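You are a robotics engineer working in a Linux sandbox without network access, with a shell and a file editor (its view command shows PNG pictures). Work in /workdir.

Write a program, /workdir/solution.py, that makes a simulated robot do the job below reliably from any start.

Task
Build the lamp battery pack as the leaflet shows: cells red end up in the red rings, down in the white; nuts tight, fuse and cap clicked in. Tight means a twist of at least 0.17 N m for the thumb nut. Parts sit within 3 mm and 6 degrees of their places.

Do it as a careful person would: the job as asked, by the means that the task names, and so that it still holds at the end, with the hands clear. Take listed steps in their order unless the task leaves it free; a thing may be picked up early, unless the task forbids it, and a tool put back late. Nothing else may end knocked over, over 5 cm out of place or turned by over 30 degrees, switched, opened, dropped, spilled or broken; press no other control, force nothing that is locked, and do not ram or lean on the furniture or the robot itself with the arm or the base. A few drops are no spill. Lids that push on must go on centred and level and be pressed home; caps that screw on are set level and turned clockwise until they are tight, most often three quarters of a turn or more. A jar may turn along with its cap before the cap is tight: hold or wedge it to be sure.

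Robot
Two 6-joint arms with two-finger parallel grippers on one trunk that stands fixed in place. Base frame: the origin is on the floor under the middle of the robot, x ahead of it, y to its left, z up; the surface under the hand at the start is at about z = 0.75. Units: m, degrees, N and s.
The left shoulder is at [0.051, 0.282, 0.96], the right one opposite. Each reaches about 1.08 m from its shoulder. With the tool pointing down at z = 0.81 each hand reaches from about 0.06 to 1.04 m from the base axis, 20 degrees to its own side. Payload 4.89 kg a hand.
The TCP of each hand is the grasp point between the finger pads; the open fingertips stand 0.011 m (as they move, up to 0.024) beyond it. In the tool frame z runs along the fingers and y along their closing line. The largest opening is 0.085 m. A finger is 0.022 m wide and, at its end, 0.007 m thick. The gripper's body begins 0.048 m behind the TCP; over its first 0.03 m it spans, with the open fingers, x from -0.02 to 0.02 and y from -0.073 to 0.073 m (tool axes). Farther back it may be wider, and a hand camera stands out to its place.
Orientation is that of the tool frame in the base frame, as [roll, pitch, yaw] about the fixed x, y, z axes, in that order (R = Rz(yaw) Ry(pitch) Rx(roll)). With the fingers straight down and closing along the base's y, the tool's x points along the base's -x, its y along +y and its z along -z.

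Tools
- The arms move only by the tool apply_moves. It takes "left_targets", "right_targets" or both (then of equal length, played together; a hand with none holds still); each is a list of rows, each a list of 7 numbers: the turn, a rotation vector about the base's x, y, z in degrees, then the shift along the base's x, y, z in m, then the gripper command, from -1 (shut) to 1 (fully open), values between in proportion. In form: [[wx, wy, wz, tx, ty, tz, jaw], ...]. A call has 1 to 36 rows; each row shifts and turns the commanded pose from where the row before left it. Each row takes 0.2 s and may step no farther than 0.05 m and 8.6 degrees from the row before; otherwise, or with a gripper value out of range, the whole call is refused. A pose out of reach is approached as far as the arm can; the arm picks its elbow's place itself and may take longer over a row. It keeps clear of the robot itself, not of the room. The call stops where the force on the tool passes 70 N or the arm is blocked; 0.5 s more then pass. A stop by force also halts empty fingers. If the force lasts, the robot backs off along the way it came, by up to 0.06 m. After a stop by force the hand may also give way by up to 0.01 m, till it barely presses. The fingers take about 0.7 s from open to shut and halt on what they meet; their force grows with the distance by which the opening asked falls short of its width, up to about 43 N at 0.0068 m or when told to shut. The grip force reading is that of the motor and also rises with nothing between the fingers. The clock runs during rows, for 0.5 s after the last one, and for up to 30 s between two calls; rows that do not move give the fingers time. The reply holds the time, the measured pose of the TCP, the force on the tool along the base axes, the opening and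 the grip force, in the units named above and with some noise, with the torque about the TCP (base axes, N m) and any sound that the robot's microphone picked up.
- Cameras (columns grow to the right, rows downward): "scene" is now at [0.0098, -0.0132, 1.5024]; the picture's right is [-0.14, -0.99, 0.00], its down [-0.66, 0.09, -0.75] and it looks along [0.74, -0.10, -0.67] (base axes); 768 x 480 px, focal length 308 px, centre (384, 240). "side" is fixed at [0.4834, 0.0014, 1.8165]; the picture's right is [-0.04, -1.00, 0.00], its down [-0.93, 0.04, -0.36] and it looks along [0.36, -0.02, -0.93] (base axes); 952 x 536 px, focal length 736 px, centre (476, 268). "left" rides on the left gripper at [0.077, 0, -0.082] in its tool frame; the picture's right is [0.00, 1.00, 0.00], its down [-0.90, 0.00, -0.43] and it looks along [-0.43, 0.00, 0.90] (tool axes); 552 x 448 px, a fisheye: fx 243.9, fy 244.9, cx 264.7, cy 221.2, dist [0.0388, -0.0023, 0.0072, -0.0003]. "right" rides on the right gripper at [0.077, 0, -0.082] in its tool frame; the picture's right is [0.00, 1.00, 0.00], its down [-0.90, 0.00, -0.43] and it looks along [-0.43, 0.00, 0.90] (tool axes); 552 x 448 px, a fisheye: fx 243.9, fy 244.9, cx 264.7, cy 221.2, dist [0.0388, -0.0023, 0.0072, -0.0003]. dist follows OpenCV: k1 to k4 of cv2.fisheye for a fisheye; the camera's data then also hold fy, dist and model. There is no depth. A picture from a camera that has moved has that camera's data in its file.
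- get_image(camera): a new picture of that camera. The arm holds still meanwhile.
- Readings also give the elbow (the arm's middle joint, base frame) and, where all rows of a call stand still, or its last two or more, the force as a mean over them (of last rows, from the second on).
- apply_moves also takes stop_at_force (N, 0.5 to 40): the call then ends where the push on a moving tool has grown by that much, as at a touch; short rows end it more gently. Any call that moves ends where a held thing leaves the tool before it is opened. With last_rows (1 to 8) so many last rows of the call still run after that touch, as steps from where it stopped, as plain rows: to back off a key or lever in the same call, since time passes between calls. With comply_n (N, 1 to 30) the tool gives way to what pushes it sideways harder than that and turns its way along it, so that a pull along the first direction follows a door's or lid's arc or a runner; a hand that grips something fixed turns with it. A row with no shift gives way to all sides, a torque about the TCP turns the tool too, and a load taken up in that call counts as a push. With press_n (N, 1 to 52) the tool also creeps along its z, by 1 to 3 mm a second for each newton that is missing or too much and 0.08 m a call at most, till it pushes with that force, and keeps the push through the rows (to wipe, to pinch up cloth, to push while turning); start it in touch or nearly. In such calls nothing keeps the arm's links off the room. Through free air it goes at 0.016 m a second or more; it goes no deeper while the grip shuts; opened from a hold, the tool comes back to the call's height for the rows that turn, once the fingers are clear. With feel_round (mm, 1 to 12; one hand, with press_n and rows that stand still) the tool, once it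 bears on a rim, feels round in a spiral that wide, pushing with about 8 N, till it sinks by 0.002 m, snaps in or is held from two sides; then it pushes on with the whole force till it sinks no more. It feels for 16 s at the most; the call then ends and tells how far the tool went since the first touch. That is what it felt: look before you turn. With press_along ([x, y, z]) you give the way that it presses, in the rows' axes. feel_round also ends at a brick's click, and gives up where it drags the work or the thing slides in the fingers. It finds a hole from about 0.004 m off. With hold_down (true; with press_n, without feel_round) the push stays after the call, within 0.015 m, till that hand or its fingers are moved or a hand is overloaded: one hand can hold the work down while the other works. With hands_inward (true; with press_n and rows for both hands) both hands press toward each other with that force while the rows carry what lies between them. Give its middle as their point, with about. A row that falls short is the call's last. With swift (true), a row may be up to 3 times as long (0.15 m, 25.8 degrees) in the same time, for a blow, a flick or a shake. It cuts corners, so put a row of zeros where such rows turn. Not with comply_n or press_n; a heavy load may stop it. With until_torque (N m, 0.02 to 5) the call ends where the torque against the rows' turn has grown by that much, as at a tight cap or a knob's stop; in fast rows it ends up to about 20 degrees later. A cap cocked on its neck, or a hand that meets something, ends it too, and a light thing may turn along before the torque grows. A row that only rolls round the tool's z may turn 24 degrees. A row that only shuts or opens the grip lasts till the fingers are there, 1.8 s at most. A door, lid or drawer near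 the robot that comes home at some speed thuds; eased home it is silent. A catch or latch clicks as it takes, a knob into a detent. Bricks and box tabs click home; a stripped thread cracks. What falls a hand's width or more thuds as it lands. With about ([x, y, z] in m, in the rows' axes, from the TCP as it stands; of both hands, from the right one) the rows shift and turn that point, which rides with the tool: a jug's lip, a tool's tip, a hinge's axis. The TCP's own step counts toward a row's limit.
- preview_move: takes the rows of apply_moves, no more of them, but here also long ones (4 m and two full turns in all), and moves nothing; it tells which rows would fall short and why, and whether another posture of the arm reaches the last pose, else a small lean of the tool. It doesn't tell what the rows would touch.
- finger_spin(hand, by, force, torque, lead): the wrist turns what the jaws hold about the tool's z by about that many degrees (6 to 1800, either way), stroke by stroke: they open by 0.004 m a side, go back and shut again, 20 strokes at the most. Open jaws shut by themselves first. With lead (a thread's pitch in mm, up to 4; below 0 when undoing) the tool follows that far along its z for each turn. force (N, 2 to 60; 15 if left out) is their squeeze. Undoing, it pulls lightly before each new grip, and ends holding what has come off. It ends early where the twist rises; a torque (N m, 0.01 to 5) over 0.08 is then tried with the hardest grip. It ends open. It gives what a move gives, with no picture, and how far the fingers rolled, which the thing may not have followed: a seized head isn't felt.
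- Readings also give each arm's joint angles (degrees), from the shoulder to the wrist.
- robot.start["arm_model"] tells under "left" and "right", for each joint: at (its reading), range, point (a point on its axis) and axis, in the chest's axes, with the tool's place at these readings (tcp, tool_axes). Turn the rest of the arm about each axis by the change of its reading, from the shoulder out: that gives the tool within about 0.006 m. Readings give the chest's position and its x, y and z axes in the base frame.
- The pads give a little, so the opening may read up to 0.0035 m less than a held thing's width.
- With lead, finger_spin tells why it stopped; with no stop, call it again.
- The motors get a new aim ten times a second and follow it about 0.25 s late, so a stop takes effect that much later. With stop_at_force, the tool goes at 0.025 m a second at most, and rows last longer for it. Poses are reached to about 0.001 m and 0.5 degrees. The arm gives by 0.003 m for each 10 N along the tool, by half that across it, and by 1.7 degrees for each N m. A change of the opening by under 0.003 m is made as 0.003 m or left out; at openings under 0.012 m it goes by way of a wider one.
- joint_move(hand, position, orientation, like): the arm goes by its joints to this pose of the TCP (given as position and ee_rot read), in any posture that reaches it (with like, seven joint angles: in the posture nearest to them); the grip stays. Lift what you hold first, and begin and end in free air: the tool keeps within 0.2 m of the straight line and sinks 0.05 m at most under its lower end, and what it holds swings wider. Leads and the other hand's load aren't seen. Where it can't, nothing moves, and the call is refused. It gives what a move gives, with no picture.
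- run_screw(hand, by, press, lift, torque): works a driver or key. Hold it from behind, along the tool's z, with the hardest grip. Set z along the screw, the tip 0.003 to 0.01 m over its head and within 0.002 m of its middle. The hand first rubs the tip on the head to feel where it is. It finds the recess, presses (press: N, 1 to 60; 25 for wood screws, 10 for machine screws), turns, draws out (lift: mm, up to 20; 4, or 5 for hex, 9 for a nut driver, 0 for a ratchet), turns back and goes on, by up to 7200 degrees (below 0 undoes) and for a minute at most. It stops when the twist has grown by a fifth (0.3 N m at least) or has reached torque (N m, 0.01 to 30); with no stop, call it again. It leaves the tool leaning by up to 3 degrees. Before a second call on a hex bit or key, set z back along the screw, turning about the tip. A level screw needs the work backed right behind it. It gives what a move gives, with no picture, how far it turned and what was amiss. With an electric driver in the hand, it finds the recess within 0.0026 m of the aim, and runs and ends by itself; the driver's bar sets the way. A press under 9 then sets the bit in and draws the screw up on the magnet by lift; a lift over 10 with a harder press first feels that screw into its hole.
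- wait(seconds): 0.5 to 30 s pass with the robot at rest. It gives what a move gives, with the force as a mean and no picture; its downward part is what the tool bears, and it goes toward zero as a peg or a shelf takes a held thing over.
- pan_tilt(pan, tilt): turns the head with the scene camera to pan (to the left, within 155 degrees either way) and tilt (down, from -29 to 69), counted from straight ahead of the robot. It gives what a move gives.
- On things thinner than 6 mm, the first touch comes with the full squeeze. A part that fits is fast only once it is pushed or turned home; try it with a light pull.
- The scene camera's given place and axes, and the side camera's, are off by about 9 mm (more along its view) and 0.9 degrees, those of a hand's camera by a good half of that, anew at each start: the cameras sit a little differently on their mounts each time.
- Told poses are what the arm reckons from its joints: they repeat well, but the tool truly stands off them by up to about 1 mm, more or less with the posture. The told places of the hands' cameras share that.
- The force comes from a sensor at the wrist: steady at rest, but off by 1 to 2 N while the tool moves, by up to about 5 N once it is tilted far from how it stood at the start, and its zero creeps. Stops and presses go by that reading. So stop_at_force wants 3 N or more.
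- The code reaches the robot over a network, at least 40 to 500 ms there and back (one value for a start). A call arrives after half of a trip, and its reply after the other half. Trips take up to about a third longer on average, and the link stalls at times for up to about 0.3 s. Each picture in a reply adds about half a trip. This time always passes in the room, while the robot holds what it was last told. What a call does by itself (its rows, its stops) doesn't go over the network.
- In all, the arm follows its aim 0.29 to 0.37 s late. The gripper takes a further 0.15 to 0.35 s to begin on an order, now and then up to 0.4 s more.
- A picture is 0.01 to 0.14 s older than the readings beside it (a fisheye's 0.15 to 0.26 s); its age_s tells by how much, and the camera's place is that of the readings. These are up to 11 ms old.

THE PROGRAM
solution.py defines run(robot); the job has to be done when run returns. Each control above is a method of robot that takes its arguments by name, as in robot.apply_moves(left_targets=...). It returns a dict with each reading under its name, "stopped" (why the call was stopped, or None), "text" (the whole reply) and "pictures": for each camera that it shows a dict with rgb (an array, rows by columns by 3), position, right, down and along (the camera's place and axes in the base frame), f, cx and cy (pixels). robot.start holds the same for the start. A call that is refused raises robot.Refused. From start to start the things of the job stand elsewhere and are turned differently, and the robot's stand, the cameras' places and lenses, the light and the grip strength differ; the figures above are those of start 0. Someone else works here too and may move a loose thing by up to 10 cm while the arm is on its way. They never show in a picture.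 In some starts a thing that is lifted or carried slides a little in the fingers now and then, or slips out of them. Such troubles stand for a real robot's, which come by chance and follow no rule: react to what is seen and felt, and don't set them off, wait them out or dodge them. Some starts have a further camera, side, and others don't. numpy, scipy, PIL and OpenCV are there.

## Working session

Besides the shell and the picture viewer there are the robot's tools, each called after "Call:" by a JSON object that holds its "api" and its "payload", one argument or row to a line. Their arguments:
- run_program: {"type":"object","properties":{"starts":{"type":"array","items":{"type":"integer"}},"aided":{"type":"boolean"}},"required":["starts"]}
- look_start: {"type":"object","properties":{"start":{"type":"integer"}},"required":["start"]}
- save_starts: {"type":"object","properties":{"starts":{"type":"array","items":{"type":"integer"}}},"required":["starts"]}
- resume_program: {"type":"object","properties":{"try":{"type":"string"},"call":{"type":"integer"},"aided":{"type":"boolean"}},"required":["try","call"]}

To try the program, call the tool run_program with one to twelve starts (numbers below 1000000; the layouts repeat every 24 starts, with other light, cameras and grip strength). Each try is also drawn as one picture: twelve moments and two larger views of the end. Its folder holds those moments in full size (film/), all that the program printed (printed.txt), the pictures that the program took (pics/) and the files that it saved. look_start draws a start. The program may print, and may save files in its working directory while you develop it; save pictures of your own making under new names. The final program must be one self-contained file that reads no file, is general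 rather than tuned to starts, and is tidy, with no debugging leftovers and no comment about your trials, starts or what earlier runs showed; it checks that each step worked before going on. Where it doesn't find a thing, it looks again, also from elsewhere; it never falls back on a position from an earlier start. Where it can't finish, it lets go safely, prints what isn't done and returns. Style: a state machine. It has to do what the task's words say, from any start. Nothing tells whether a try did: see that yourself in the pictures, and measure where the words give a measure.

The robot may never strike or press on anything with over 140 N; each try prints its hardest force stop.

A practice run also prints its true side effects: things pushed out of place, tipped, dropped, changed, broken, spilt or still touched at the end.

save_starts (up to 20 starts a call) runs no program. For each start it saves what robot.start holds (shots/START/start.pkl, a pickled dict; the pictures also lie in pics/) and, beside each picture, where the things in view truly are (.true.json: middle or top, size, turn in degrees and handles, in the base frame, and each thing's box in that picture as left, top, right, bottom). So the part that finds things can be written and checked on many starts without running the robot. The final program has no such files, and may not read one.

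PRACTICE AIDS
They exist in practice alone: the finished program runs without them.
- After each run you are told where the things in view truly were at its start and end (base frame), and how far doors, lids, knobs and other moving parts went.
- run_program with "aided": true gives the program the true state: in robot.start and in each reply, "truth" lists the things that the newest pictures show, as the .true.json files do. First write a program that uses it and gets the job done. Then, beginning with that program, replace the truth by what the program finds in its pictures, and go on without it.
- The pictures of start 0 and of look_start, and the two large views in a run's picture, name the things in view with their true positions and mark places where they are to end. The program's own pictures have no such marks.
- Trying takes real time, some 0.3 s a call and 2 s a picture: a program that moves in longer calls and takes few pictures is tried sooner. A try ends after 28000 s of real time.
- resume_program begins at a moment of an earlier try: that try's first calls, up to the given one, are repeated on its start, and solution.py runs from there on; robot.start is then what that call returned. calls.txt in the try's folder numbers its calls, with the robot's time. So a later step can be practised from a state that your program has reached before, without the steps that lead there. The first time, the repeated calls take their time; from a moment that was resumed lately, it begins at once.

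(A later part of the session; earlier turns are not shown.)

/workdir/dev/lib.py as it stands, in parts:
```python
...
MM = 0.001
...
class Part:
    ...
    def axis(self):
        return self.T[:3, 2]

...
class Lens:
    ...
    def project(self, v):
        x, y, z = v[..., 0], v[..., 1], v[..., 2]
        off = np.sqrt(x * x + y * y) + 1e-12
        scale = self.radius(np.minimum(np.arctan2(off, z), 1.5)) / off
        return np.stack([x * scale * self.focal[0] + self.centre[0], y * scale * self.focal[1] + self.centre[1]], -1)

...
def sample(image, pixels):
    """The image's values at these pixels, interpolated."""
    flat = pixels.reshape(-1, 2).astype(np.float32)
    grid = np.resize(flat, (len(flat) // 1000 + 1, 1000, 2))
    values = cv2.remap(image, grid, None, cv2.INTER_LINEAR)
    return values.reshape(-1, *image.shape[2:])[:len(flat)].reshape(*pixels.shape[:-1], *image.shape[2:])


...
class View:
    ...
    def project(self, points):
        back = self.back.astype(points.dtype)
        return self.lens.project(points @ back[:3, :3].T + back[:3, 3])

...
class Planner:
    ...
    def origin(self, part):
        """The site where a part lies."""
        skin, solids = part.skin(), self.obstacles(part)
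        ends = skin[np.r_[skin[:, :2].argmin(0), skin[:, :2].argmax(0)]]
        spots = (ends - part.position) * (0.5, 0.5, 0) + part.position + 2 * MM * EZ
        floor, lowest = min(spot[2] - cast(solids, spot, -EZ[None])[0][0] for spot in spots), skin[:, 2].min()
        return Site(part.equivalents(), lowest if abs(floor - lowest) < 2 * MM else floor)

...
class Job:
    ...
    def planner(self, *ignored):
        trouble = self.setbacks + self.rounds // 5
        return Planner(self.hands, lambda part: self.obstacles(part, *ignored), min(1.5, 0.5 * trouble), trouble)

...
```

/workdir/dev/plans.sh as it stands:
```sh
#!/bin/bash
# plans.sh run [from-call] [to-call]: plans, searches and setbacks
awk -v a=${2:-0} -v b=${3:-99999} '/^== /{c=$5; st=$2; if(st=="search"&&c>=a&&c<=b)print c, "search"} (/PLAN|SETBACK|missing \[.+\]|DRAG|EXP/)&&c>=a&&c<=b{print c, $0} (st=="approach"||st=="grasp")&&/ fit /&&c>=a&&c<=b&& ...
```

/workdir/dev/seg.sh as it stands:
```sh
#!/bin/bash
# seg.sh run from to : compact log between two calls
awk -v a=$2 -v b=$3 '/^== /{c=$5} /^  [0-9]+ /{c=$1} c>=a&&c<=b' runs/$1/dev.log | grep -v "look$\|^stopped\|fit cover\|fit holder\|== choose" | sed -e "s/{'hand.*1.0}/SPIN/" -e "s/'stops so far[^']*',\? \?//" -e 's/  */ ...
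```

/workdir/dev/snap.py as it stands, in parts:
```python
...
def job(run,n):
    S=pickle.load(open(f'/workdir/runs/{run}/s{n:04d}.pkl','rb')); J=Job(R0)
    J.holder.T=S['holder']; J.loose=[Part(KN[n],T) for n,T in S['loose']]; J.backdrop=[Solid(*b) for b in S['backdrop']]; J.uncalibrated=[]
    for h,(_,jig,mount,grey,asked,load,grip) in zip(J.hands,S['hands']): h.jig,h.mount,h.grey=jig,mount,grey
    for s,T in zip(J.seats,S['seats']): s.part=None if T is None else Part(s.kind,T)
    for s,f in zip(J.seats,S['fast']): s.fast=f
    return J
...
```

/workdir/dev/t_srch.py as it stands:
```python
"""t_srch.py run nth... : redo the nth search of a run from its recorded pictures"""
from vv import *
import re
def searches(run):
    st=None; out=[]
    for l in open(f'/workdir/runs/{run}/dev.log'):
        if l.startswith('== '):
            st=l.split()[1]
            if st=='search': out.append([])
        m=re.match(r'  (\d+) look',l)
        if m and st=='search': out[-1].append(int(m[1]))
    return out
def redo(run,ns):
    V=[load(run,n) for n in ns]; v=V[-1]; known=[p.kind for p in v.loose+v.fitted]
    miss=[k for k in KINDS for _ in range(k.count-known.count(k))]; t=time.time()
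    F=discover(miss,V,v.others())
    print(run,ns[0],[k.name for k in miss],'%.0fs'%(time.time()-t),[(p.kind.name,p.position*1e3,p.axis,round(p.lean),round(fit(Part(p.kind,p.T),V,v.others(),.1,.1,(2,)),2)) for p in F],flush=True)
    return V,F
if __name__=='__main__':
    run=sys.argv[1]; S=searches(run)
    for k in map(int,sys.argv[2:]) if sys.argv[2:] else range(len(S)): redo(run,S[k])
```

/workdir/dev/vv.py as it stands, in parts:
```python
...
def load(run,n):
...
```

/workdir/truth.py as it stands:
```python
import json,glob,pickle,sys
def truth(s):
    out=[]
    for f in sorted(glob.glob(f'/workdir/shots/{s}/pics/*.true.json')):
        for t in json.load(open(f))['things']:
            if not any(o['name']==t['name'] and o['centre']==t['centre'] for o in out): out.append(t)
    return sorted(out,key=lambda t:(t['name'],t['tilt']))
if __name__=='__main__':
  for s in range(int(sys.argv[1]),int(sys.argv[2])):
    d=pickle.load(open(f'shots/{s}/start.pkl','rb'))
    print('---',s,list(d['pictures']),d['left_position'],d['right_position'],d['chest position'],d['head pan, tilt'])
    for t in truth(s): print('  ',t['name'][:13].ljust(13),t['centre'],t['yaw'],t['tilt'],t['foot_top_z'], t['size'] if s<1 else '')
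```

```bash
cd /workdir && cat dev/snap.py dev/t_plan.py | head -60; dev/seg.sh 018_start24 388 445 | head -70
```

```text
from off import *
KN={k.name:k for k in KINDS+(HOLDER,)}
class R0:
    start={'chest position':[0,0,0.96],'left_gripper_width':0.085,'right_gripper_width':0.085}
def job(run,n):
    S=pickle.load(open(f'/workdir/runs/{run}/s{n:04d}.pkl','rb')); J=Job(R0)
    J.holder.T=S['holder']; J.loose=[Part(KN[n],T) for n,T in S['loose']]; J.backdrop=[Solid(*b) for b in S['backdrop']]; J.uncalibrated=[]
    for h,(_,jig,mount,grey,asked,load,grip) in zip(J.hands,S['hands']): h.jig,h.mount,h.grey=jig,mount,grey
    for s,T in zip(J.seats,S['seats']): s.part=None if T is None else Part(s.kind,T)
    for s,f in zip(J.seats,S['fast']): s.fast=f
    return J
def goal_of(J,kind):
    seats=[s for s in J.seats if s.kind is kind and not s.part]
    return Site([T for s in seats for T in J.in_seat(s,s.short).equivalents()],seats[0].rim,seats[0].rise-seats[0].short)
from off import *
from truth import truth
NAME={'battery cell':CELL,'circuit board':CIRCUIT,'contact plate':PLATE,'pack cover':COVER,'plug fuse':FUSE,'thumb nut':NUT,'socket cap':CAP}
def parts_of(s):
    T=truth(s); y0=[t for t in T if t['name']=='contact plate'][0]['centre'][1]+0.22; P=[]
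    for t in T:
        k=NAME.get(t['name'])
        if not k: continue
        R=turn(EZ,t['yaw']+90)@turn(EX,-t['tilt'])
        if k is CIRCUIT: R=np.eye(3)
        if k is CELL and t['tilt']==50: R=turn(EY,50)
        if k is CELL and abs(t['tilt']-90)<2: R=turn(EZ,t['yaw']+180)@turn(EX,90)
        if k is FUSE: R=turn(EZ,t['yaw']+90)@turn(EX,-90)
        P.append(Part(k,pose(truthT(t,y0)-R@((k.skin.min(0)+k.skin.max(0))/2),R)))
    return y0,P
class R0:
    start={'chest position':[0,0,0.96],'left_gripper_width':0.085,'right_gripper_width':0.085}
def tilt(T): return angle_between(T[:3,2],-EZ)
if __name__=='__main__':
  for s in map(int,sys.argv[1:]):
    y0,P=parts_of(s); J=Job(R0); J.loose=P; J.backdrop=Part(LEAFLET,pose((0.2 if s==12 else 0.19,0,TABLE_LEVEL))).solids()
    for h in J.hands: h.jig=pose((0.84,y0,0.788))
    out=[]; t0=time.time()
    for n in range(40):
        J.inspected=True
        try: st=J.choose()
        except Setback as e: out.append('FAIL '+str(e)); break
        if st.__name__=='finish': break
        t=J.transfer
        if t.drags: out.append("DRAG%s"%((t.goal-t.start)[:3,3]*1e3)); t.part.T=Part(t.part.kind,t.goal).levelled(); t.part.T[2,3]-=t.part.skin()[:,2].min()-BOARD_LEVEL; continue
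        A,B=t.start@t.hold,t.goal@t.hold
        rise=J.seat.rise-J.seat.short if J.seat else 0.02
        way=t.hand.route(shifted(A,0.035*EZ),shifted(B,rise*EZ),t.width,J.obstacles(t.part),transform(inverse(t.hold),t.part.kind.skin))
        out.append(f"{t.part.kind.name.split()[-1][:3]}{t.hand.side[0].upper()}{tilt(A):.0f}>{tilt(B):.0f}"+('' if J.seat else '*%d'%round(t.goal[2,2]))+("w%.0f"%(t.width*1e3) if t.part.kind is FUSE else "")+(f"({t.cost:.1f})" if t.cost>3.5 else '')+('NOWAY' if way is None else ''))
        t.part.T=t.goal
        if J.seat: J.loose.remove(t.part); J.seat.part=t.part; J.seat.fast=True; t.part.T=shifted(t.goal,-J.seat.short*EZ)
    print(s,'y%d'%round(y0*100),'%.0fs'%(time.time()-t0),' '.join(out).replace('cel',''),flush=True)
 389 r14 [12.9 -163.2 164.5] F [-0.2 0.5 0.4] w85.3 
 missing 
 PLAN thumb nut right [-32.6 -195.3 -20.5] -> [-0.1 60.3 78. ] seat cost 2.5 tilts [0, 0] camera -165 hold [0. 0. -19.]
== approach
 391 r14 [-32.1 -195.3 53.2] F [0.2 0. 0.4] w33.6 
 393 r18 [-32.3 -195. 43.8] F [0.2 0.5 0.3] w33.6 
 fit thumb nut met 0.87 [-32.4 -195.5 -19.4] mv [0.2 -0.2 1. ] [-0.1 -0.1 -0. ] err [-0.4 0.5 0.6] tt 180 yaw -89.0
 fit thumb nut met 0.92 [-32.3 -195.5 -19.7] mv [0.3 -0.3 0.8] [-1.6 -2.4 -0. ] err [-0.3 0.5 0.3] tt 180 yaw -89.0
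 fit thumb nut met 0.87 [-32.3 -195.5 -19.5] mv [-0. 0.1 0.2] [0.5 0.9 -0. ] err [-0.3 0.5 0.5] tt 180 yaw -89.0
 fit thumb nut met 0.89 [-31.6 -195.3 -19.9] mv [0.7 0.1 -0.5] [0.1 -0.1 0. ] err [0.4 0.7 0.1] tt 180 yaw -89.0
== grasp
 395 r2 [-32.2 -195.8 43.9] F [-0.1 0.3 0. ] w33.6 
 396 r12 {sf: 5} [-31.9 -196.1 0. ] F [-0.3 -0.1 0.1] w33.6 
 fit thumb nut met 0.93 [-31.7 -195.2 -20.3] mv [0.6 0.3 -0.9] [0. -0.4 0. ] err [0.3 0.8 -0.3] tt 180 yaw -89.0
 fit thumb nut met 0.87 [-32.3 -195.4 -19.6] mv [0.1 0.1 -0.2] [-0. -0.1 0. ] err [-0.3 0.6 0.4] tt 180 yaw -89.0
 398 r2 [-33.1 -194.8 -1.2] F [-0.1 -0.1 0.2] w33.6 
 399 r1 [-33.1 -194.9 -1.1] F [-0.1 -0.1 0.3] w23.9 
 400 r6 [-32.5 -194.7 34.3] F [0. 0.2 -0.5] w23.9 
== carry
 track thumb nut met 0.90 [-31.3 -194.5 15. ] mv [0.4 0.3 -0.8] [-0. 0. -0.] err [0.7 0.5 -1. ] tt 180 yaw -89.0
 402 r17 [-1.4 59.5 133.6] F [-0.3 0. -0.2] w23.9 
== insert
 track thumb nut met 0.59 [-0.9 59.9 115. ] mv [-0.1 0.2 -0.1] [-0.1 0.1 0. ] err [0.1 -0.1 0. ] tt 179 yaw -74.0
 404 r2 [-0.5 60.2 132.4] F [-0.3 0.1 0.1] w23.9 h41.8 
 405 r6 {sf: 5} [-0.6 60.5 109.6] F [0. 0.4 0. ] w23.9 h19.0 
 track thumb nut met 0.55 [0.2 60.9 90.7] mv [0. 0.2 -0.4] [-0.1 -0. -0. ] err [0.2 -0.1 -0.3] tt 180 yaw -74.0
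 407 r2 [-0.5 59.7 107.8] F [0. 0. -0.2] w23.9 h17.0 
 408 r10 {sf: 5} [-0.8 59.5 93.9] F [-0.1 0.3 -0.1] w23.7 h3.1 
== release
 409 r1 [-0.8 59.6 93.9] F [-0.1 0.5 0.2] w33.6 
 410 r5 [-0.4 59.6 123.7] F [-0.1 0.1 -0.5] w33.6 
== verify
 fit thumb nut met 0.79 [-0.5 59.9 72.8] mv [-0.7 -0.4 -3.5] [0. 0.2 0. ] err [-0.5 -0.1 0.8] tt 180 yaw -63.0
== tighten
 412 r9 [0.3 59.9 123.5] F [0.1 0.3 -0.3] w33.6 
 414 r2 [0.2 61. 119.5] F [0.2 -0.1 0.2] w33.6 
 415 r7 {sf: 5} [0.2 59.7 93.1] F [0. 0. 0.3] w33.6 
 416 r0 SPIN [-0.2 59.6 92.3] F [-0.3 -0.2 -0.1] w36.4 [fingers rolled: 1060.0, strokes: 7]
 417 r2 [-0.2 59.7 93.3] F [-0.5 0.6 0.2] w33.6 
 418 r0 SPIN [-0.5 60. 92.9] F [-0.6 0.1 -0.2] w35.1 [fingers rolled: 900.0, strokes: 6]
 419 r2 [-0.5 60. 92.9] F [-0.5 0.1 -0.3] w32.3 
 420 r0 SPIN [-0.4 59.4 94.3] F [-0.5 0.3 0.1] w35.1 [fingers rolled: 900.0, strokes: 6]
 421 r0 SPIN [0. 59.6 95.3] F [-0.1 -0.3 -0.2] w35.1 [fingers rolled: 900.0, strokes: 6]
 422 r2 [0.1 59.8 93.3] F [-0.1 -0.2 0.2] w32.3 
 423 r0 SPIN [0.1 59.7 93.2] F [0. 0.1 0.2] w35.1 [fingers rolled: 900.0, strokes: 6]
 424 r2 [0.1 59.7 93.2] F [0. 0. 0.2] w35.1 
 425 r0 SPIN [-0.1 59.7 92.9] F [0.3 -0.2 -0.1] w35.1 [fingers rolled: 900.0, strokes: 6]
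 426 r2 [-0.1 59.7 92.9] F [0.1 -0.2 0.2] w35.1 
 427 r1 [-0.1 59.7 92.9] F [0.1 -0.1 -0.1] w35.1 
 428 r5 [-0.1 59.5 123.5] F [0.1 0.2 -0.1] w32.3 
!! SETBACK the thumb nut does not get tight
== recover
== search
 429 r36 [-439.8 -440. 292.3] F [0.5 0.3 0.4] w32.3 
 430 r4 [-439.6 -439.9 292.4] F [0.4 0.6 0.4] w32.3 
 431 r36 [-17.6 70. 164. ] F [1.5 -0.2 0.4] w85.3 
 432 r1 [-17.6 70. 164. ] F [1.3 -0.1 0.8] w85.3 
 434 r14 [-15. 111.2 156.5] F [1.4 0. 0.2] w85.3 
 436 r14 [-16.8 69.8 163.8] F [1.1 0.1 0.1] w85.3 
 438 r14 [-50.5 45.2 156.6] F [0.1 0.3 0.8] w85.3 
 440 r14 [-17.6 70. 163.8] F [1.1 -0.2 0.4] w85.3 
 missing 
!! SETBACK no way to fit a thumb nut
== recover
!! SETBACK no way to fit a thumb nut
== recover
!! SETBACK no way to fit a thumb nut
== recover
!! SETBACK no way to fit a thumb nut
== recover
```

```bash
cd /workdir && for r in runs/01[678]_start*; do [ -f $r/dev.log ] && awk -v r=${r#runs/} '/PLAN/{p=($0~"PLAN thumb")} /^== /{st=$2; if(p&&st=="insert")printf " |"; if(p&&st=="tighten")printf " S"} p&&st=="insert"&&/rows/&&/sf/{match($0,/ h[-0-9.]+/); h=substr($0,RSTART+2,RLENGTH-2); if(h+0<18)printf " %s%s",(/TOUCH/?"T":"n"),h} p&&st=="verify"&&/fit thumb/{match($0,/met [0-9.]+ \[[^]]*\]/); split(substr($0,RSTART+10,RLENGTH-11),q," "); match($0,/err \[[^]]*\]/); split(substr($0,RSTART+5,RLENGTH-6),e," "); printf " z%.1f(%.1f)",q[3],q[3]-e[3]} st=="tighten"&&/fingers rolled: /{match($0,/fingers rolled: [0-9]+/); printf " %s",substr($0,RSTART+16,RLENGTH-16)} BEGIN{printf "%s",r} END{print ""}' $r/dev.log; done | cut -c1-230
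```

```text
016_start0
017_start10
017_start12
017_start13 | T5.7 z77.7(78.0) S 1040 900 233 z71.8(72.0) | T5.9 z76.9(78.0) S 1060 900 228 z71.5(72.0) S 0 z72.1(72.0)
017_start15
017_start2 | n5.6 z76.9(78.0) S 1060 900 361 z71.9(72.0) | T5.7 z77.9(78.0) S 1060 900 325 z71.4(72.0) S 1 z71.6(72.0)
017_start21
017_start23 | T6.2 z78.6(78.0) S 1040 900 203 z71.7(72.0) | n5.4 z77.5(78.0) S 1050 900 203 z71.5(72.0) S 0 z71.6(72.0)
017_start3 | T6.3 z78.9(78.0) S 1060 900 202 z71.1(72.0) | T5.5 z79.3(78.0) S 1040 900 228 z72.7(72.0) S 0 z72.1(72.0)
017_start4 | T6.0 z78.2(78.0) S 1060 900 222 z71.2(72.0) | T5.5 z77.8(78.0) S 1040 900 203 z72.1(72.0) S 1 z72.1(72.0)
017_start5 | T6.3 z78.8(78.0) S 1060 900 371 z71.7(72.0) | T4.9 z78.0(78.0) S 1040 900 536 238 z72.1(72.0) S 20 z71.7(72.0)
017_start6 | T5.8 z79.5(78.0) S 1040 900 227 z72.8(72.0) | n5.2 z78.4(78.0) S 1060 900 227 z71.1(72.0) S 0 z72.3(72.0)
017_start8
018_start24 | T5.9 z78.4(78.0) S 1040 900 302 z72.1(72.0) | n3.1 z72.8(72.0) S 1060 900 900 900 900 900
018_start31 | T5.8 z78.1(78.0) S 1070 900 226 z71.9(72.0)
018_start33 | T5.3 z78.4(78.0) S 1060 900 202 z70.9(72.0) | T5.8 z77.9(78.0) S 1040 900 228 z71.4(72.0) S 0 z71.3(72.0)
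018_start35
018_start38 | n5.1 z76.8(78.0) S 1040 900 226 z71.1(72.0) | T5.6 z78.2(78.0) S 1070 900 200 z73.1(72.0) S 0 z72.1(72.0)
018_start40 | T6.2 z78.4(78.0) S 822 940 367 z71.5(72.0) | T5.3 z77.1(78.0) S 1050 900 229 z71.3(72.0) S 1 z72.0(72.0)
018_start41 | T5.8 z78.1(78.0) S 994 940 264 z72.0(72.0) | T5.5 z77.1(78.0) S 987 960 417 54 z72.8(72.0) S 34 z71.9(72.0)
018_start42 | T5.4 z78.0(78.0) S 1060 900 204 z71.9(72.0) | T6.2 z77.6(78.0) S 1060 900 389 z72.8(72.0) S 246 z71.6(72.0)
018_start43 | T5.4 z76.0(78.0) S 1040 900 252 z72.4(72.0) | T5.3 z78.5(78.0) S 1070 900 362 z72.2(72.0) S 7 z72.0(72.0)
018_start44 | n5.3 z78.5(78.0) S 1040 900 227 z71.5(72.0) | T5.7 z78.2(78.0) S 1060 900 309 z71.4(72.0) S 8 z72.3(72.0)
018_start45 | T6.3 z77.6(78.0) S 1060 900 203 z72.0(72.0) | T6.0 z78.4(78.0) S 1040 900 228 z72.4(72.0) S 16 z72.0(72.0)
018_start46 | T5.3 z79.5(78.0) S 1040 900 421 z71.1(72.0) | n5.7 z77.8(78.0) S 1060 900 243 z71.6(72.0) S 27 z72.5(72.0)
```

```bash
cd /workdir/dev && export OMP_NUM_THREADS=1 OPENBLAS_NUM_THREADS=1 && cat > t_tmp.py <<'E'
from snap import *
for run,n in (('018_start24',441),('018_start31',673),('018_start35',517)):
    J=job(run,n); print(run)
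    for p in J.loose: print('  ',p.kind.name,p.position*1e3,p.axis.round(2)*100,'lean %.0f'%p.lean, 'floor',J.planner().origin(p).floor*1e3)
E
python3 t_tmp.py; cat vv.py | head -40
```

```text
018_start24
   socket cap [-90.48 359.7   -7.08] [ -0.  -0. 100.] lean 0 floor -12.000000000006922
   thumb nut [  0.14 -60.9   70.08] [ 90. -43.  -0.] lean 0 floor 65.48929244261905
018_start31
   socket cap [-90.41 360.01  -7.22] [ -0.  -0. 100.] lean 0 floor -12.00000000000678
   thumb nut [-43.93 -41.25 -17.53] [-93.  -2. -36.] lean 21 floor -18.000000000002476
018_start35
   cover [  70.23 -269.87   13.29] [  0.  -0. 100.] lean 0 floor -26.949449616193846
   contact plate [ -89.65 -220.04  -13.1 ] [  1.  -0. 100.] lean 0 floor -16.633898507178852
   socket cap [-90.55 359.94  -7.43] [ -0.  -0. 100.] lean 0 floor -12.000000000006567
   thumb nut [ -29.54 -323.05  -20.82] [ -0.  -0. 100.] lean 0 floor -27.33622659033112
   thumb nut [-113.41 -424.33  -27.61] [ -0. 100.   0.] lean 0 floor -39.36865831414104
   fuse [  7.28 -65.83  -2.46] [-32.  93. -15.] lean 10 floor -13.99392902318305
"""vv.py run kindname call...  : overlay of a part as believed at that look"""
from off import *
KN={k.name:k for k in KINDS+(HOLDER,)}
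def load(run,n):
    d=pickle.load(open(f'/workdir/runs/{run}/v{n:04d}.pkl','rb')); S=d['snap']; link=OffLink(); H={s:Hand(link,s) for s in SIDES}
    loose=[Part(KN[k],T) for k,T in S['loose']]; seats=[s for st in leaflet_steps() for s in st]
    fitted=[Part(s.kind,T) for s,T in zip(seats,S['seats']) if T is not None]
    for side,jig,mount,grey,asked,ld,grip in S['hands']:
        h=H[side]; h.jig,h.mount,h.grey,h.grip=jig,mount,grey,grip; h.load=None if ld is None else loose[ld]
    h=H[d['cam']]; setpose(h,d['told'],d['w']); pic=dict(d['pic']); pic['rgb']=cv2.imdecode(pic['rgb'],1); v=View(h,pic)
    v.holder=Part(HOLDER,S['holder']); v.loose,v.fitted,v.truth,v.y0=loose,fitted,d['truth'],S['y0']; v.part=None if S['part'] is None else loose[S['part']]; v.state=S['state']
    v.others=lambda *but: FIXTURES+[Solid(*b) for b in S['backdrop']]+[s for p in [v.holder]+loose+fitted if p not in but for s in p.solids()]
    return v
def pick(v,name):
    if name=='holder': return v.holder
    if v.part is not None and name in v.part.kind.name: return v.part
    c=[p for p in v.fitted[::-1]+v.loose if name in p.kind.name]; return c[0]
if __name__=='__main__':
    run,name=sys.argv[1:3]; ims=[]
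    for n in sys.argv[3:]:
        v=load(run,int(n))
        if name=='raw': ims.append(v.rgb); continue
        p=pick(v,name); im=overlay(p,v,v.others(p),r=None,scale=4); im=cv2.resize(im,(500,500),interpolation=cv2.INTER_AREA); ims.append(im)
    rows=[np.hstack(ims[i:i+3]+[np.zeros_like(ims[0])]*(3-len(ims[i:i+3]))*(len(ims)>3)) for i in range(0,len(ims),3)]
    cv2.imwrite('/tmp/vv.png',np.vstack(rows)[...,::-1])
```

```bash
cd /workdir/dev && export OMP_NUM_THREADS=1 OPENBLAS_NUM_THREADS=1 && cat t_cr.py; python3 - <<'E'
from snap import *
J=job('018_start24',441)
for s in J.seats[-3:]: print(s.kind.name,s.home[:3,3]*1e3,None if s.part is None else s.part.position*1e3,s.fast)
E
python3 t_cr.py 018_start24 428 | cut -c1-150
```

```text
"""t_cr.py run call : redo the search that begins at this call, with the credits"""
from t_srch import *
import lib
_cr=lib.credit
def cr(part,views,others,shift):
    was=part.position; c=_cr(part,views,others,shift)
    print('  ',part.kind.name,was*1e3,'->',part.position*1e3,part.axis,round(c),np.round(evidence(part,views,others),2),round(fit(Part(part.kind,part.T),views,others,.1,.1,(2,)),2))
    return c
lib.credit=cr
run=sys.argv[1]; S=[s for s in searches(run) if s and s[0]>int(sys.argv[2])][0]; print(S); V,F=redo(run,S)
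thumb nut [ 0.  60.  72.5] None False
thumb nut [  0.  -60.   72.5] [ -0.75 -59.47  71.99] True
socket cap [ 0.  0. 87.] None False
[433, 435, 437, 439, 441]
   thumb nut [-0.18 59.3  71.83] -> [-0.01 59.51 72.46] [-0.28 -0.96 -0.  ] 452 [1338.86    0.74] 0.33
   thumb nut [-0.18 59.3  71.83] -> [-0.01 59.51 72.46] [0.28 0.96 0.  ] 452 [1337.91    0.74] 0.33
   thumb nut [ 0.94 58.26 73.42] -> [ 0.49 59.13 73.52] [ 0.7  -0.45  0.56] 422 [1502.47    0.74] 0.32
   thumb nut [ 0.94 58.26 73.42] -> [ 0.49 59.14 73.52] [-0.7   0.45 -0.56] 408 [1502.47    0.74] 0.33
   thumb nut [  1.63 -62.32  74.62] -> [  2.39 -61.15  74.62] [-0. -0.  1.] 112 [361.52   0.53] 0.19
   thumb nut [  1.63 -62.32  74.62] -> [  2.39 -61.15  74.62] [ 0.  0. -1.] 105 [361.52   0.53] 0.19
   thumb nut [  2.73 -63.19  73.74] -> [  2.09 -61.61  70.61] [ 0.65 -0.5   0.57] 0 [413.37   0.74] 0.53
   thumb nut [  2.73 -63.19  73.74] -> [  2.08 -61.61  70.62] [-0.66  0.5  -0.57] 0 [417.21   0.74] 0.53
018_start24 433 ['thumb nut'] 6s [('thumb nut', array([ -0.79, -60.  ,  71.59]), array([-0.05,  0.06,  1.  ]), 4, np.float64(0.7))]
```

```bash
cd /workdir/dev && export OMP_NUM_THREADS=1 OPENBLAS_NUM_THREADS=1 && ls ../runs/018_start31/v0{5[789],6}*.pkl | sed 's/.*v0//;s/.pkl//' | tr '\n' ' '; python3 vv.py 018_start31 thumb 587 633 635 650 652 668; cd ..; W=150 dev/seg.sh 018_start31 585 588;  W=150 dev/seg.sh 018_start31 631 637
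```

```text
570 573 577 579 581 583 585 587 592 594 596 598 600 602 604 606 609 611 614 619 621 631 636 640 642 644 646 648 653 658 660 662 664 666 671 673  missing 
 PLAN thumb nut left [-51.7 -41.5 -11.7] -> [1.2 60.7 77.9] seat cost 2.5 tilts [15, 15] camera 165 hold [5.2 0. -19.3]
== approach
 586 r21 [-56.7 -42.5 52.3] F [-0.5 -0.2 1. ] w33.6 
 fit thumb nut met 0.39 [-50.5 -41.2 -13.1] mv [1.2 0.3 -1.4] [0. 0. 0.] err [1.5 0.8 -1.1] tt 0 yaw -9.0
 fit thumb nut met 0.40 [-50.3 -41.3 -13.5] mv [1.4 0.3 -1.7] [3. 2.1 0. ] err [1.7 0.7 -1.5] tt 0 yaw -9.0
 fit thumb nut met 0.41 [-49.7 -41.3 -14.4] mv [0.6 -0. -0.9] [-0. 1.2 0.1] err [2.3 0.7 -2.4] tt 0 yaw -9.0
== search
 588 r36 [-394.9 504.6 315.1] F [0.3 0.4 1.5] w34.0 
 fit thumb nut met 0.59 [0.9 -59. 71.9] mv [-0.4 0.3 -0.1] [0.2 -0.7 -0. ] err [-0.1 0. -0.1] tt 0 yaw 123.0
 PLAN thumb nut left [-52.4 -41.4 -9.3] -> [1. 60.8 78. ] seat cost 3.1 tilts [48, 23] camera -120 hold [3.2 0. 19.6]
== approach
 632 r36 [-438.8 -489.7 292. ] F [-0.7 0.4 0.1] w32.4 
 633 r1 [-438.7 -489.7 292. ] F [-0.7 0.1 -0.2] w32.4 
 634 r36 [-70. -40.3 121.9] F [-1.9 -0.6 0.9] w33.6 
 635 r6 [-69.9 -40.3 45.7] F [-1.6 -0.4 0.7] w33.6 
 fit thumb nut met 0.31 [-50.2 -41.5 -11.1] mv [2.2 -0.1 -1.8] [-0. -0. -3.7] err [1.8 0.5 0.9] tt 0 yaw -9.0
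 fit thumb nut met 0.35 [-57.5 -41.1 -9.6] mv [-5.1 0.3 -0.3] [2.8 15.3 5.1] err [-5.5 0.9 2.4] tt 0 yaw -9.0
 fit thumb nut met 0.38 [-58.7 -41. -7.8] mv [-1.3 0.1 1.7] [-0.3 -7.7 -1. ] err [-6.7 1. 4.2] tt 0 yaw -9.0
== search
 637 r36 [-384.9 505.7 305.3] F [-0.2 0.2 1.5] w34.0 Traceback (most recent call last):
  File "/workdir/dev/vv.py", line 21, in <module>
    v=load(run,int(n))
  File "/workdir/dev/vv.py", line 5, in load
    d=pickle.load(open(f'/workdir/runs/{run}/v{n:04d}.pkl','rb')); S=d['snap']; link=OffLink(); H={s:Hand(link,s) for s in SIDES}
                  ~~~~^^^^^^^^^^^^^^^^^^^^^^^^^^^^^^^^^^^^^^^^^^
FileNotFoundError: [Errno 2] No such file or directory: '/workdir/runs/018_start31/v0633.pkl'
```

View /tmp/vv.png

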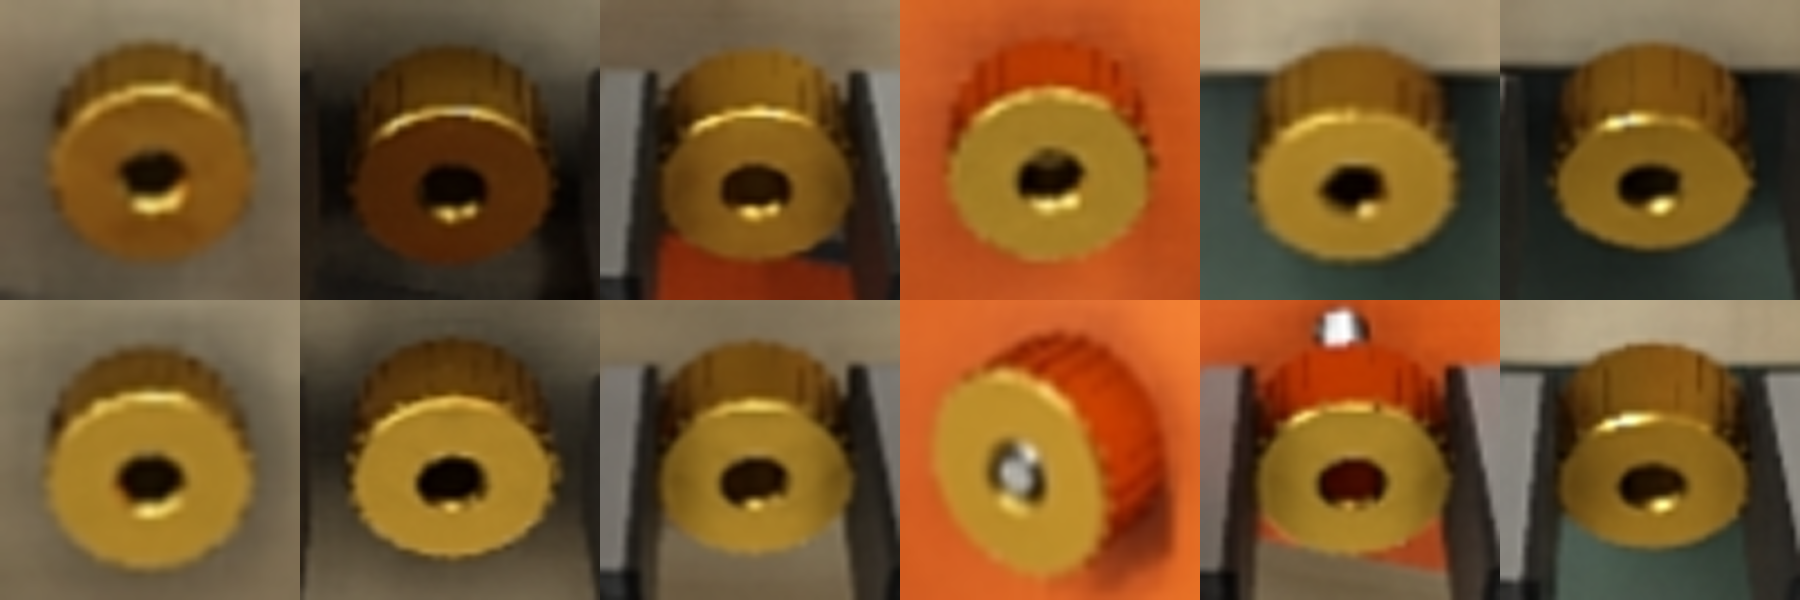

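```bash
cd /workdir/dev && export OMP_NUM_THREADS=1 OPENBLAS_NUM_THREADS=1 && python3 vv.py 018_start31 thumb 587 636 653 671 673
```

```text
(no output)
```

View /tmp/vv.png

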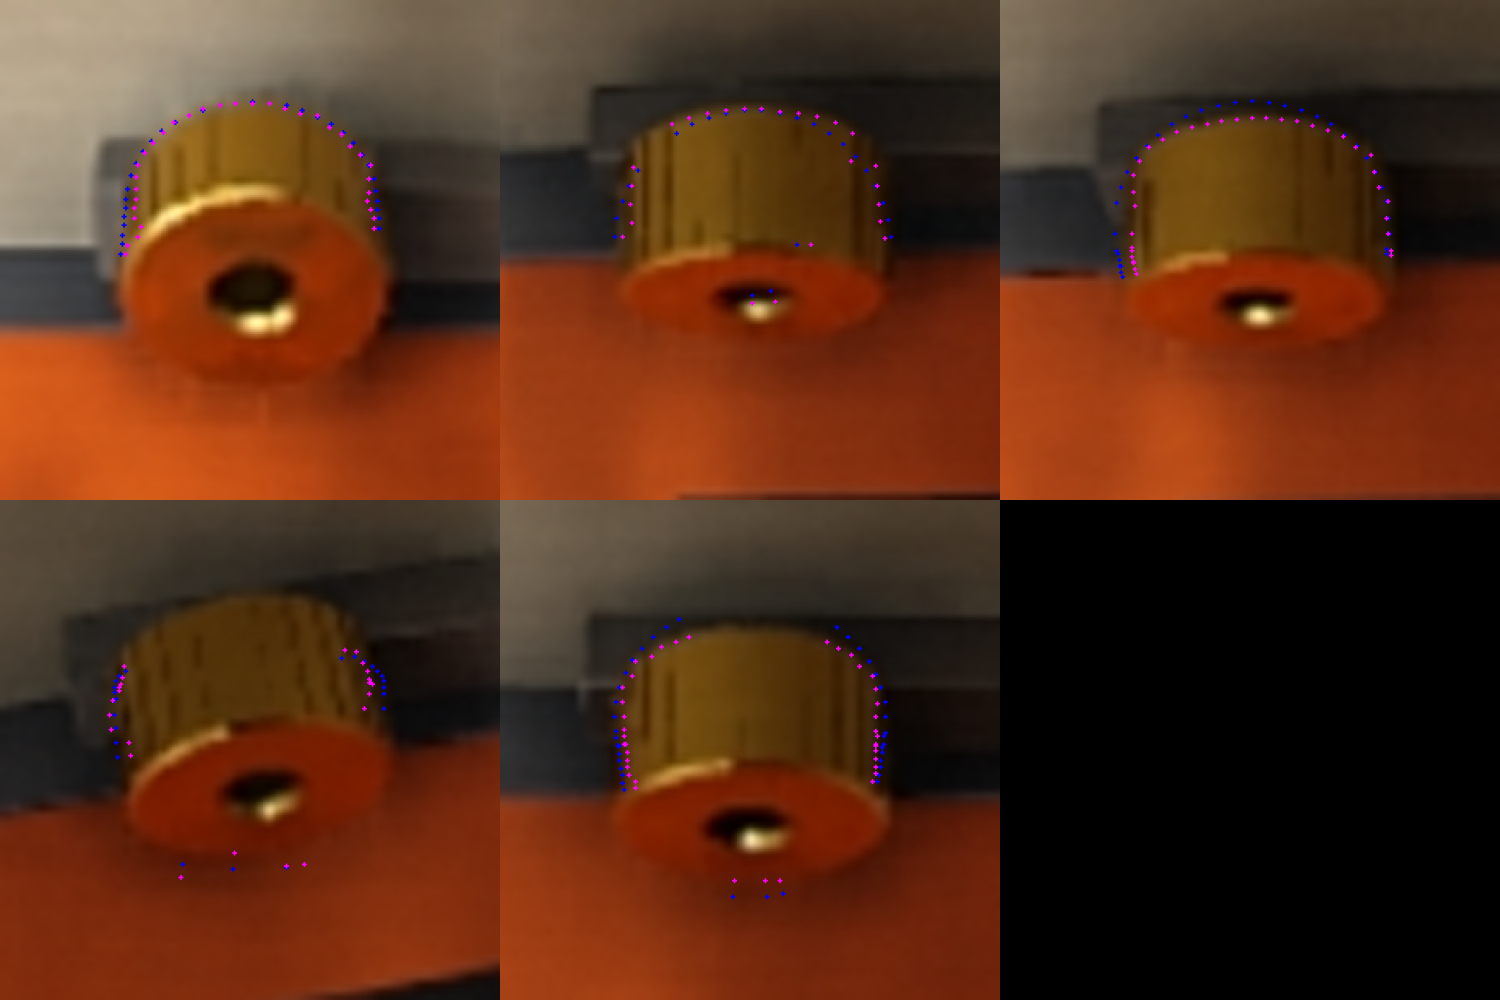

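```bash
cd /workdir && for r in 018_start45 018_start42 018_start41; do echo "--- $r"; dev/plans.sh $r 0 | grep -B1 "met something" | grep -v "^--" | cut -c1-125 | sed 's/!! SETBACK the fingers met something on their way down to/MET/' | paste - - | cut -c1-170; done; W=140 dev/seg.sh 018_start45 0 999 | grep -B9 -m1 "met something"
```

```text
--- 018_start45
387 PLAN fuse left [-65 -1 -21] -> [-280. 189. -35.] rest cost 11 tilts [0, 0] camera 60 hold [0. -22 -4. ]	393 MET the fuse
408 PLAN fuse left [-65 -1 -22] -> [-280. 29. -35.] rest cost 10 tilts [0, 0] camera 120 hold [0. 22 -4. ]	414 MET the fuse
429 PLAN fuse left [-65 -1 -22] -> [-280. 109. -35.] rest cost 11 tilts [0, 0] camera 60 hold [0. 22 -4. ]	435 MET the fuse
450 PLAN fuse right [-65 -1 -22] -> [-240. 69. -35.] rest cost 10 tilts [0, 0] camera 165 hold [0. 22 -4. ]	454 MET the fuse
468 PLAN fuse right [-65 -1 -22] -> [-240. 69. -35.] rest cost 10 tilts [0, 0] camera 165 hold [0. 22 -4. ]	472 MET the fuse
--- 018_start42
351 PLAN fuse left [0 -70 3] -> [-240. -1 -35. ] rest cost 10 tilts [7, 8] camera 105 hold [0. 23 4]	356 MET the fuse
372 PLAN fuse right [-0 -70 3] -> [-280. 38 -35. ] rest cost 10 tilts [0, 0] camera 150 hold [-0. -22 -1]	374 MET the fuse
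388 PLAN fuse right [-0 -70 3] -> [-280. -41 -35. ] rest cost 11 tilts [7, 8] camera 150 hold [-0. -23 4]	390 MET the fuse
404 PLAN fuse left [-0 -70 3] -> [-240. -41 -35. ] rest cost 11 tilts [7, 8] camera 90 hold [0. 23 4]	409 MET the fuse
427 PLAN fuse right [-0 -69 -0] -> [-240. -81 -35. ] rest cost 15 tilts [0, 0] camera -105 hold [-0. -26 -4]	429 MET the fuse
442 PLAN fuse right [-0 -70 3] -> [-240. -1 -35. ] rest cost 11 tilts [8, 8] camera -75 hold [-0. -23 4]	444 MET the fuse
--- 018_start41
154 PLAN cell right [15. 147 -16] -> [-280. 160 -29] rest cost 4 tilts [17, 8] camera -90 hold [-23 0. 14]	161 MET the cell
175 PLAN cell right [15 147 -16] -> [-280. 160 -29] rest cost 4 tilts [17, 8] camera -90 hold [-23 0. 14]	179 MET the cell
193 PLAN cell right [15 147 -16] -> [-280. 160 -29] rest cost 6 tilts [17, 8] camera -150 hold [23 0. 14]	197 MET the cell
 390 r5 [-65.5 -6.2 74.3] F [1. 0.2 0. ] w32.8 
 392 r19 [-65.1 -4.7 46.2] F [1.1 0.3 0.3] w32.8 
 fit fuse met 0.80 [-65.1 -1.3 -23.4] mv [0. 0.1 -1.5] [0. 0. -0.5] err [-0.4 -0.3 -0.5] tt 90 yaw -94.0
 fit fuse met 0.85 [-65.1 -1.1 -21.7] mv [0. 0.3 0.2] [7.3 7.2 -0.3] err [-0.4 -0. 0.8] tt 90 yaw -94.0
 fit fuse met 0.86 [-65. -1. -22.] mv [0.1 0. -0.3] [-0.7 -0.2 -0.1] err [-0.4 -0. 0.5] tt 90 yaw -94.0
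 fit fuse met 0.94 [-64.8 -1.3 -24.1] mv [0.3 -0. -0.6] [0.1 0.3 0.3] err [-0.1 -0.3 -1.1] tt 90 yaw -94.0
== grasp
 394 r2 [-65.3 -4.7 44.2] F [1. 0.2 -0.2] w32.8 
 395 r12 {sf: 5} [-65.4 -5.6 5. ] F [0.6 0.8 0.8] w32.8 [TOUCH 12]
!! SETBACK the fingers met something on their way down to the fuse
```

```bash
cd /workdir && W=150 dev/seg.sh 018_start45 482 500 | head -30; echo; W=150 dev/seg.sh 018_start42 354 358;  W=150 dev/seg.sh 018_start42 455 470 | head -24; echo; W=150 dev/seg.sh 018_start41 158 163; cd dev; export OMP_NUM_THREADS=1; ls ../runs/018_start41/v01[56]*.pkl ../runs/018_start42/v035*.pkl | sed 's/.*v0//;s/.pkl//' | tr '\n' ' '; python3 - <<'E'
from vv import *
ims=[load(r,n).rgb for r,n in (('018_start45',393),('018_start42',356),('018_start41',161))]
cv2.imwrite('/tmp/vv.png',np.hstack(ims)[...,::-1])
E
```

```text
 483 r14 [-95.4 10.8 161.4] F [-0.1 0.8 0.3] w85.2 
 485 r14 [-65.5 -1.1 163.6] F [-0.7 0.7 0.2] w85.2 
 missing 
 PLAN fuse right [-65. -1.3 -22.5] -> [-280. 189. -35.] rest cost 13.1 tilts [8, 8] camera 60 hold [-0.1 23.5 -4. ]
== approach
 487 r13 [-64.8 -5.2 75.7] F [0.2 0.1 0.9] w32.8 
 489 r19 [-64.8 -5.3 46.4] F [0.4 0.4 0.6] w32.4 
 fit fuse met 0.93 [-65.1 -1.1 -23.8] mv [-0.1 0.2 -1.3] [0. -0. 1.2] err [-0.3 -0.1 -0.8] tt 90 yaw -94.0
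 fit fuse met 0.94 [-64.8 -1.1 -24.2] mv [0.3 -0. -0.4] [0.1 0.3 -0.1] err [-0.1 -0.1 -1.2] tt 90 yaw -94.0
== grasp
 491 r2 [-65.9 -5.2 44.7] F [0.3 0.7 1. ] w32.8 
 492 r12 {sf: 5} [-65.7 -5.2 0.7] F [0.2 0.8 1.1] w32.4 
 fit fuse met 0.96 [-64.7 -0.9 -23.8] mv [0.4 0.1 -0. ] [-0.1 0.4 -0.2] err [0.1 0.1 -0.8] tt 90 yaw -94.0
 fit fuse met 0.90 [-64.9 -1. -23.2] mv [0.2 0.1 0.6] [0.1 0. -0.5] err [-0.2 0. -0.2] tt 90 yaw -94.0
 494 r2 [-64.7 -5.2 -0.2] F [0.6 0.5 0.9] w32.8 
 495 r3 {sf: 3} [-65.4 -4.3 -1.5] F [-0.2 0.3 1.6] w32.4 [TOUCH 3]
 496 r1 [-65.3 -4. -0.5] F [0.5 2.1 3.1] w23.2 
 497 r6 [-65.2 -4.6 34. ] F [0.4 0.8 0.6] w23.2 
== carry
 track fuse met 0.92 [-64.7 -0.6 11.2] mv [0.1 0.1 -0.1] [-0. 0. 0.1] err [0. -0.6 0.2] tt 90 yaw -77.0
 499 r33 [-283. 191.3 7.3] F [-0.5 0.6 0.5] w23.2 
== set_down
 track fuse met 0.78 [-279.5 189. -16. ] mv [0. 0. -0.7] [-0. -0. 0.] err [0.1 -1. -1.1] tt 89 yaw 129.0

 354 r36 [0.9 -66. 70.8] F [0.5 0.3 0.2] w28.8 
 355 r2 [0.8 -65.7 71.7] F [0.2 0.1 -0.1] w28.8 
 fit fuse met 0.65 [0.3 -72.3 0.3] mv [0.1 -1.9 -3.3] [-0. -0. 0.3] err [0.3 -2.3 -2.7] tt 90 yaw 12.0
 fit fuse met 0.73 [0.5 -69.7 4.7] mv [0.3 0.7 1. ] [-8.3 -2.6 -0.1] err [0.6 0.3 2.2] tt 90 yaw 12.0
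 fit fuse met 0.69 [0.3 -71.8 0.8] mv [-0.2 -2.1 -3.8] [-17.9 0.2 0.1] err [0.4 -1.4 -0.4] tt 90 yaw 12.0
 fit fuse met 0.72 [0.3 -72.4 0.2] mv [0. -0.1 -0.1] [0. -0.3 0.1] err [0.3 -2.4 -2.8] tt 90 yaw 12.0
== grasp
 357 r2 [-0.2 -67.8 68.7] F [0.2 0.3 0.8] w28.8 
 358 r12 {sf: 5} [0.3 -67.7 31.8] F [0.2 0.8 0.9] w28.8 [TOUCH 12]
!! SETBACK the fingers met something on their way down to the fuse
== recover
 455 r14 [-50. -52.7 156.4] F [-0.1 0.1 0.8] w85.1 
 457 r14 [-0.7 -68.6 164.7] F [-0.2 0.2 -0.3] w85.1 
 missing 
 PLAN fuse left [-0.9 -70.5 3.5] -> [-240. -41.2 -35. ] rest cost 10.6 tilts [0, 0] camera 90 hold [0. 22.6 -1.5]
== approach
 459 r36 [-439.4 -540.8 291.7] F [0.2 0.2 -0.1] w85.1 
 460 r1 [-439.4 -540.8 291.7] F [0.4 0.3 0. ] w85.1 
 461 r36 [-15.9 -63.4 105.9] F [0.2 0.4 0.5] w28.8 
 462 r4 [-1. -71.6 72.1] F [0.7 -0.2 0.8] w28.8 
 fit fuse met 0.59 [-0.3 -69.5 4.4] mv [0.6 1. 0.8] [0. -0. -0.] err [0.7 0.5 1.4] tt 90 yaw 13.0
 fit fuse met 0.92 [-0.4 -71.9 3.4] mv [0.6 -1.4 -0.1] [28.5 -0.7 0.5] err [0.7 -1.4 -1.5] tt 90 yaw 13.0
 fit fuse met 1.00 [-0.4 -71.9 3.4] mv [0. -0. -0.] [0.3 0.2 -0.2] err [0.7 -1.4 -1.5] tt 90 yaw 13.0
 fit fuse met 1.00 [-0.4 -71.9 3.4] mv [0. 0. -0.] [-0. 0. -0.] err [0.7 -1.4 -1.5] tt 90 yaw 13.0
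 PLAN fuse right [-0.4 -71.9 3.4] -> [-240. -41.2 -35. ] rest cost 11.4 tilts [29, 0] camera 90 hold [0. 23.2 9. ]
== approach
 464 r36 [-439.9 458.4 291.2] F [1.3 0.1 0.3] w28.8 
 465 r4 [-439.7 459.4 291.5] F [1. 0. 0.1] w28.8 
 466 r36 [-0.7 -76. 121.4] F [0.3 2.6 0.7] w28.8 
 467 r3 [-0.8 -76. 102.3] F [0. 2.8 0.3] w28.8 
 469 r13 [-0.6 -75. 73.2] F [-0.2 2.8 0.6] w28.8 
 fit fuse met 0.64 [-1.3 -70.7 1.2] mv [-1. 1.2 -2.2] [-0. 0. -0.4] err [-0.3 -0.7 -1.8] tt 90 yaw 13.0
 fit fuse met 0.96 [-1.4 -71. 1.7] mv [-1.1 0.9 -1.7] [1.8 3. -0.7] err [-0.5 -0.5 -3.4] tt 90 yaw 13.0
 fit fuse met 0.87 [-1.4 -71.2 1. ] mv [0. -0.2 -0.7] [1.4 -0.6 0.1] err [-0.5 -0.6 -4.2] tt 90 yaw 13.0
 fit fuse met 0.97 [-1.4 -71.4 1. ] mv [0. -0.2 0. ] [0.1 -0.1 0.1] err [-0.4 -0.8 -4.1] tt 90 yaw 13.0

 158 r7 [27.3 137.1 61. ] F [0.5 -0.1 1.1] w28.1 
 160 r18 [27.6 136.8 50.7] F [0.3 -0.8 1.3] w28.1 
 fit cell met 0.79 [15.3 147.5 -16.3] mv [0.4 0.3 -0.1] [0. 0.1 0. ] err [0.3 0.6 0.4] tt 90 yaw -108.0
 fit cell met 0.78 [15.3 147.5 -16.2] mv [0.4 0.2 -0. ] [0.2 0.8 0.1] err [0.3 0.5 0.5] tt 90 yaw -108.0
 fit cell met 0.78 [15.3 147.5 -16.2] mv [0. 0. -0.1] [-0. -0. -0.] err [0.3 0.6 0.5] tt 90 yaw -108.0
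 fit cell met 0.79 [14.9 147.7 -16.1] mv [-0.4 0.2 0.2] [-0.1 -0.4 -0.2] err [-0.1 0.7 0.6] tt 90 yaw -108.0
== grasp
 162 r2 [27.2 137.8 51.3] F [0.8 -0.1 0.7] w28.1 
 163 r12 {sf: 5} [26.9 138.2 30.5] F [0.8 0.7 1.8] w28.1 [TOUCH 8]
!! SETBACK the fingers met something on their way down to the cell
== recover
154 159 161 167 169 351 356 
```

View /tmp/vv.png

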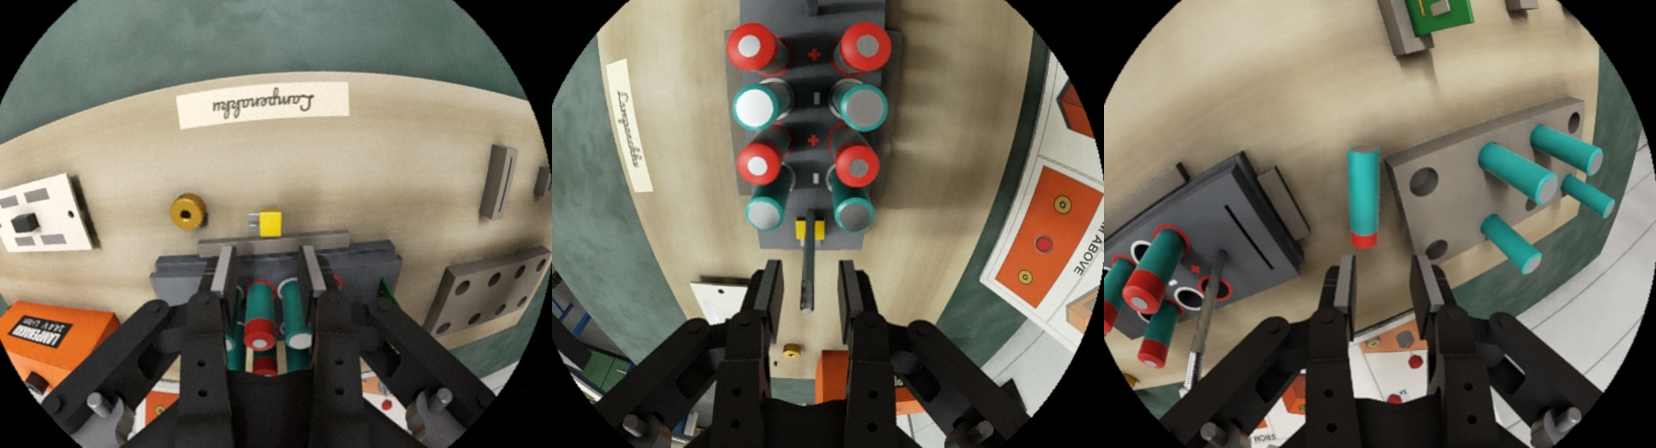

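```bash
cd /workdir/dev && export OMP_NUM_THREADS=1; ls ../runs/018_start45/v00[0-2]*.pkl | sed 's/.*v0//;s/.pkl//' | tr '\n' ' '; python3 - <<'E'
from vv import *
ims=[]
for n in (393,490,493):
    v=load('018_start45',n)
    # rectified view of plane z=-18
    xs=np.arange(-75,-30,0.1)*MM; ys=np.arange(-75,75,0.1)*MM
    P=np.stack(np.meshgrid(xs,ys,[-0.018],indexing='ij'),-1)[:,:,0]
    im=sample(v.rgb,v.project(P)).copy()
    for x in (-56,-54,-52): im[int((x+75)*10),::6]=(255,0,0) if x==-52 else (0,255,0)
    for y in (-58,58): im[::6,int((y+75)*10)]=(255,0,0)
    ims.append(im[:350])
cv2.imwrite('/tmp/vv.png',np.vstack(ims)[...,::-1])
E
```

```text
003 005 007 009 011 014 016 018 020 022 024 026 028 
```

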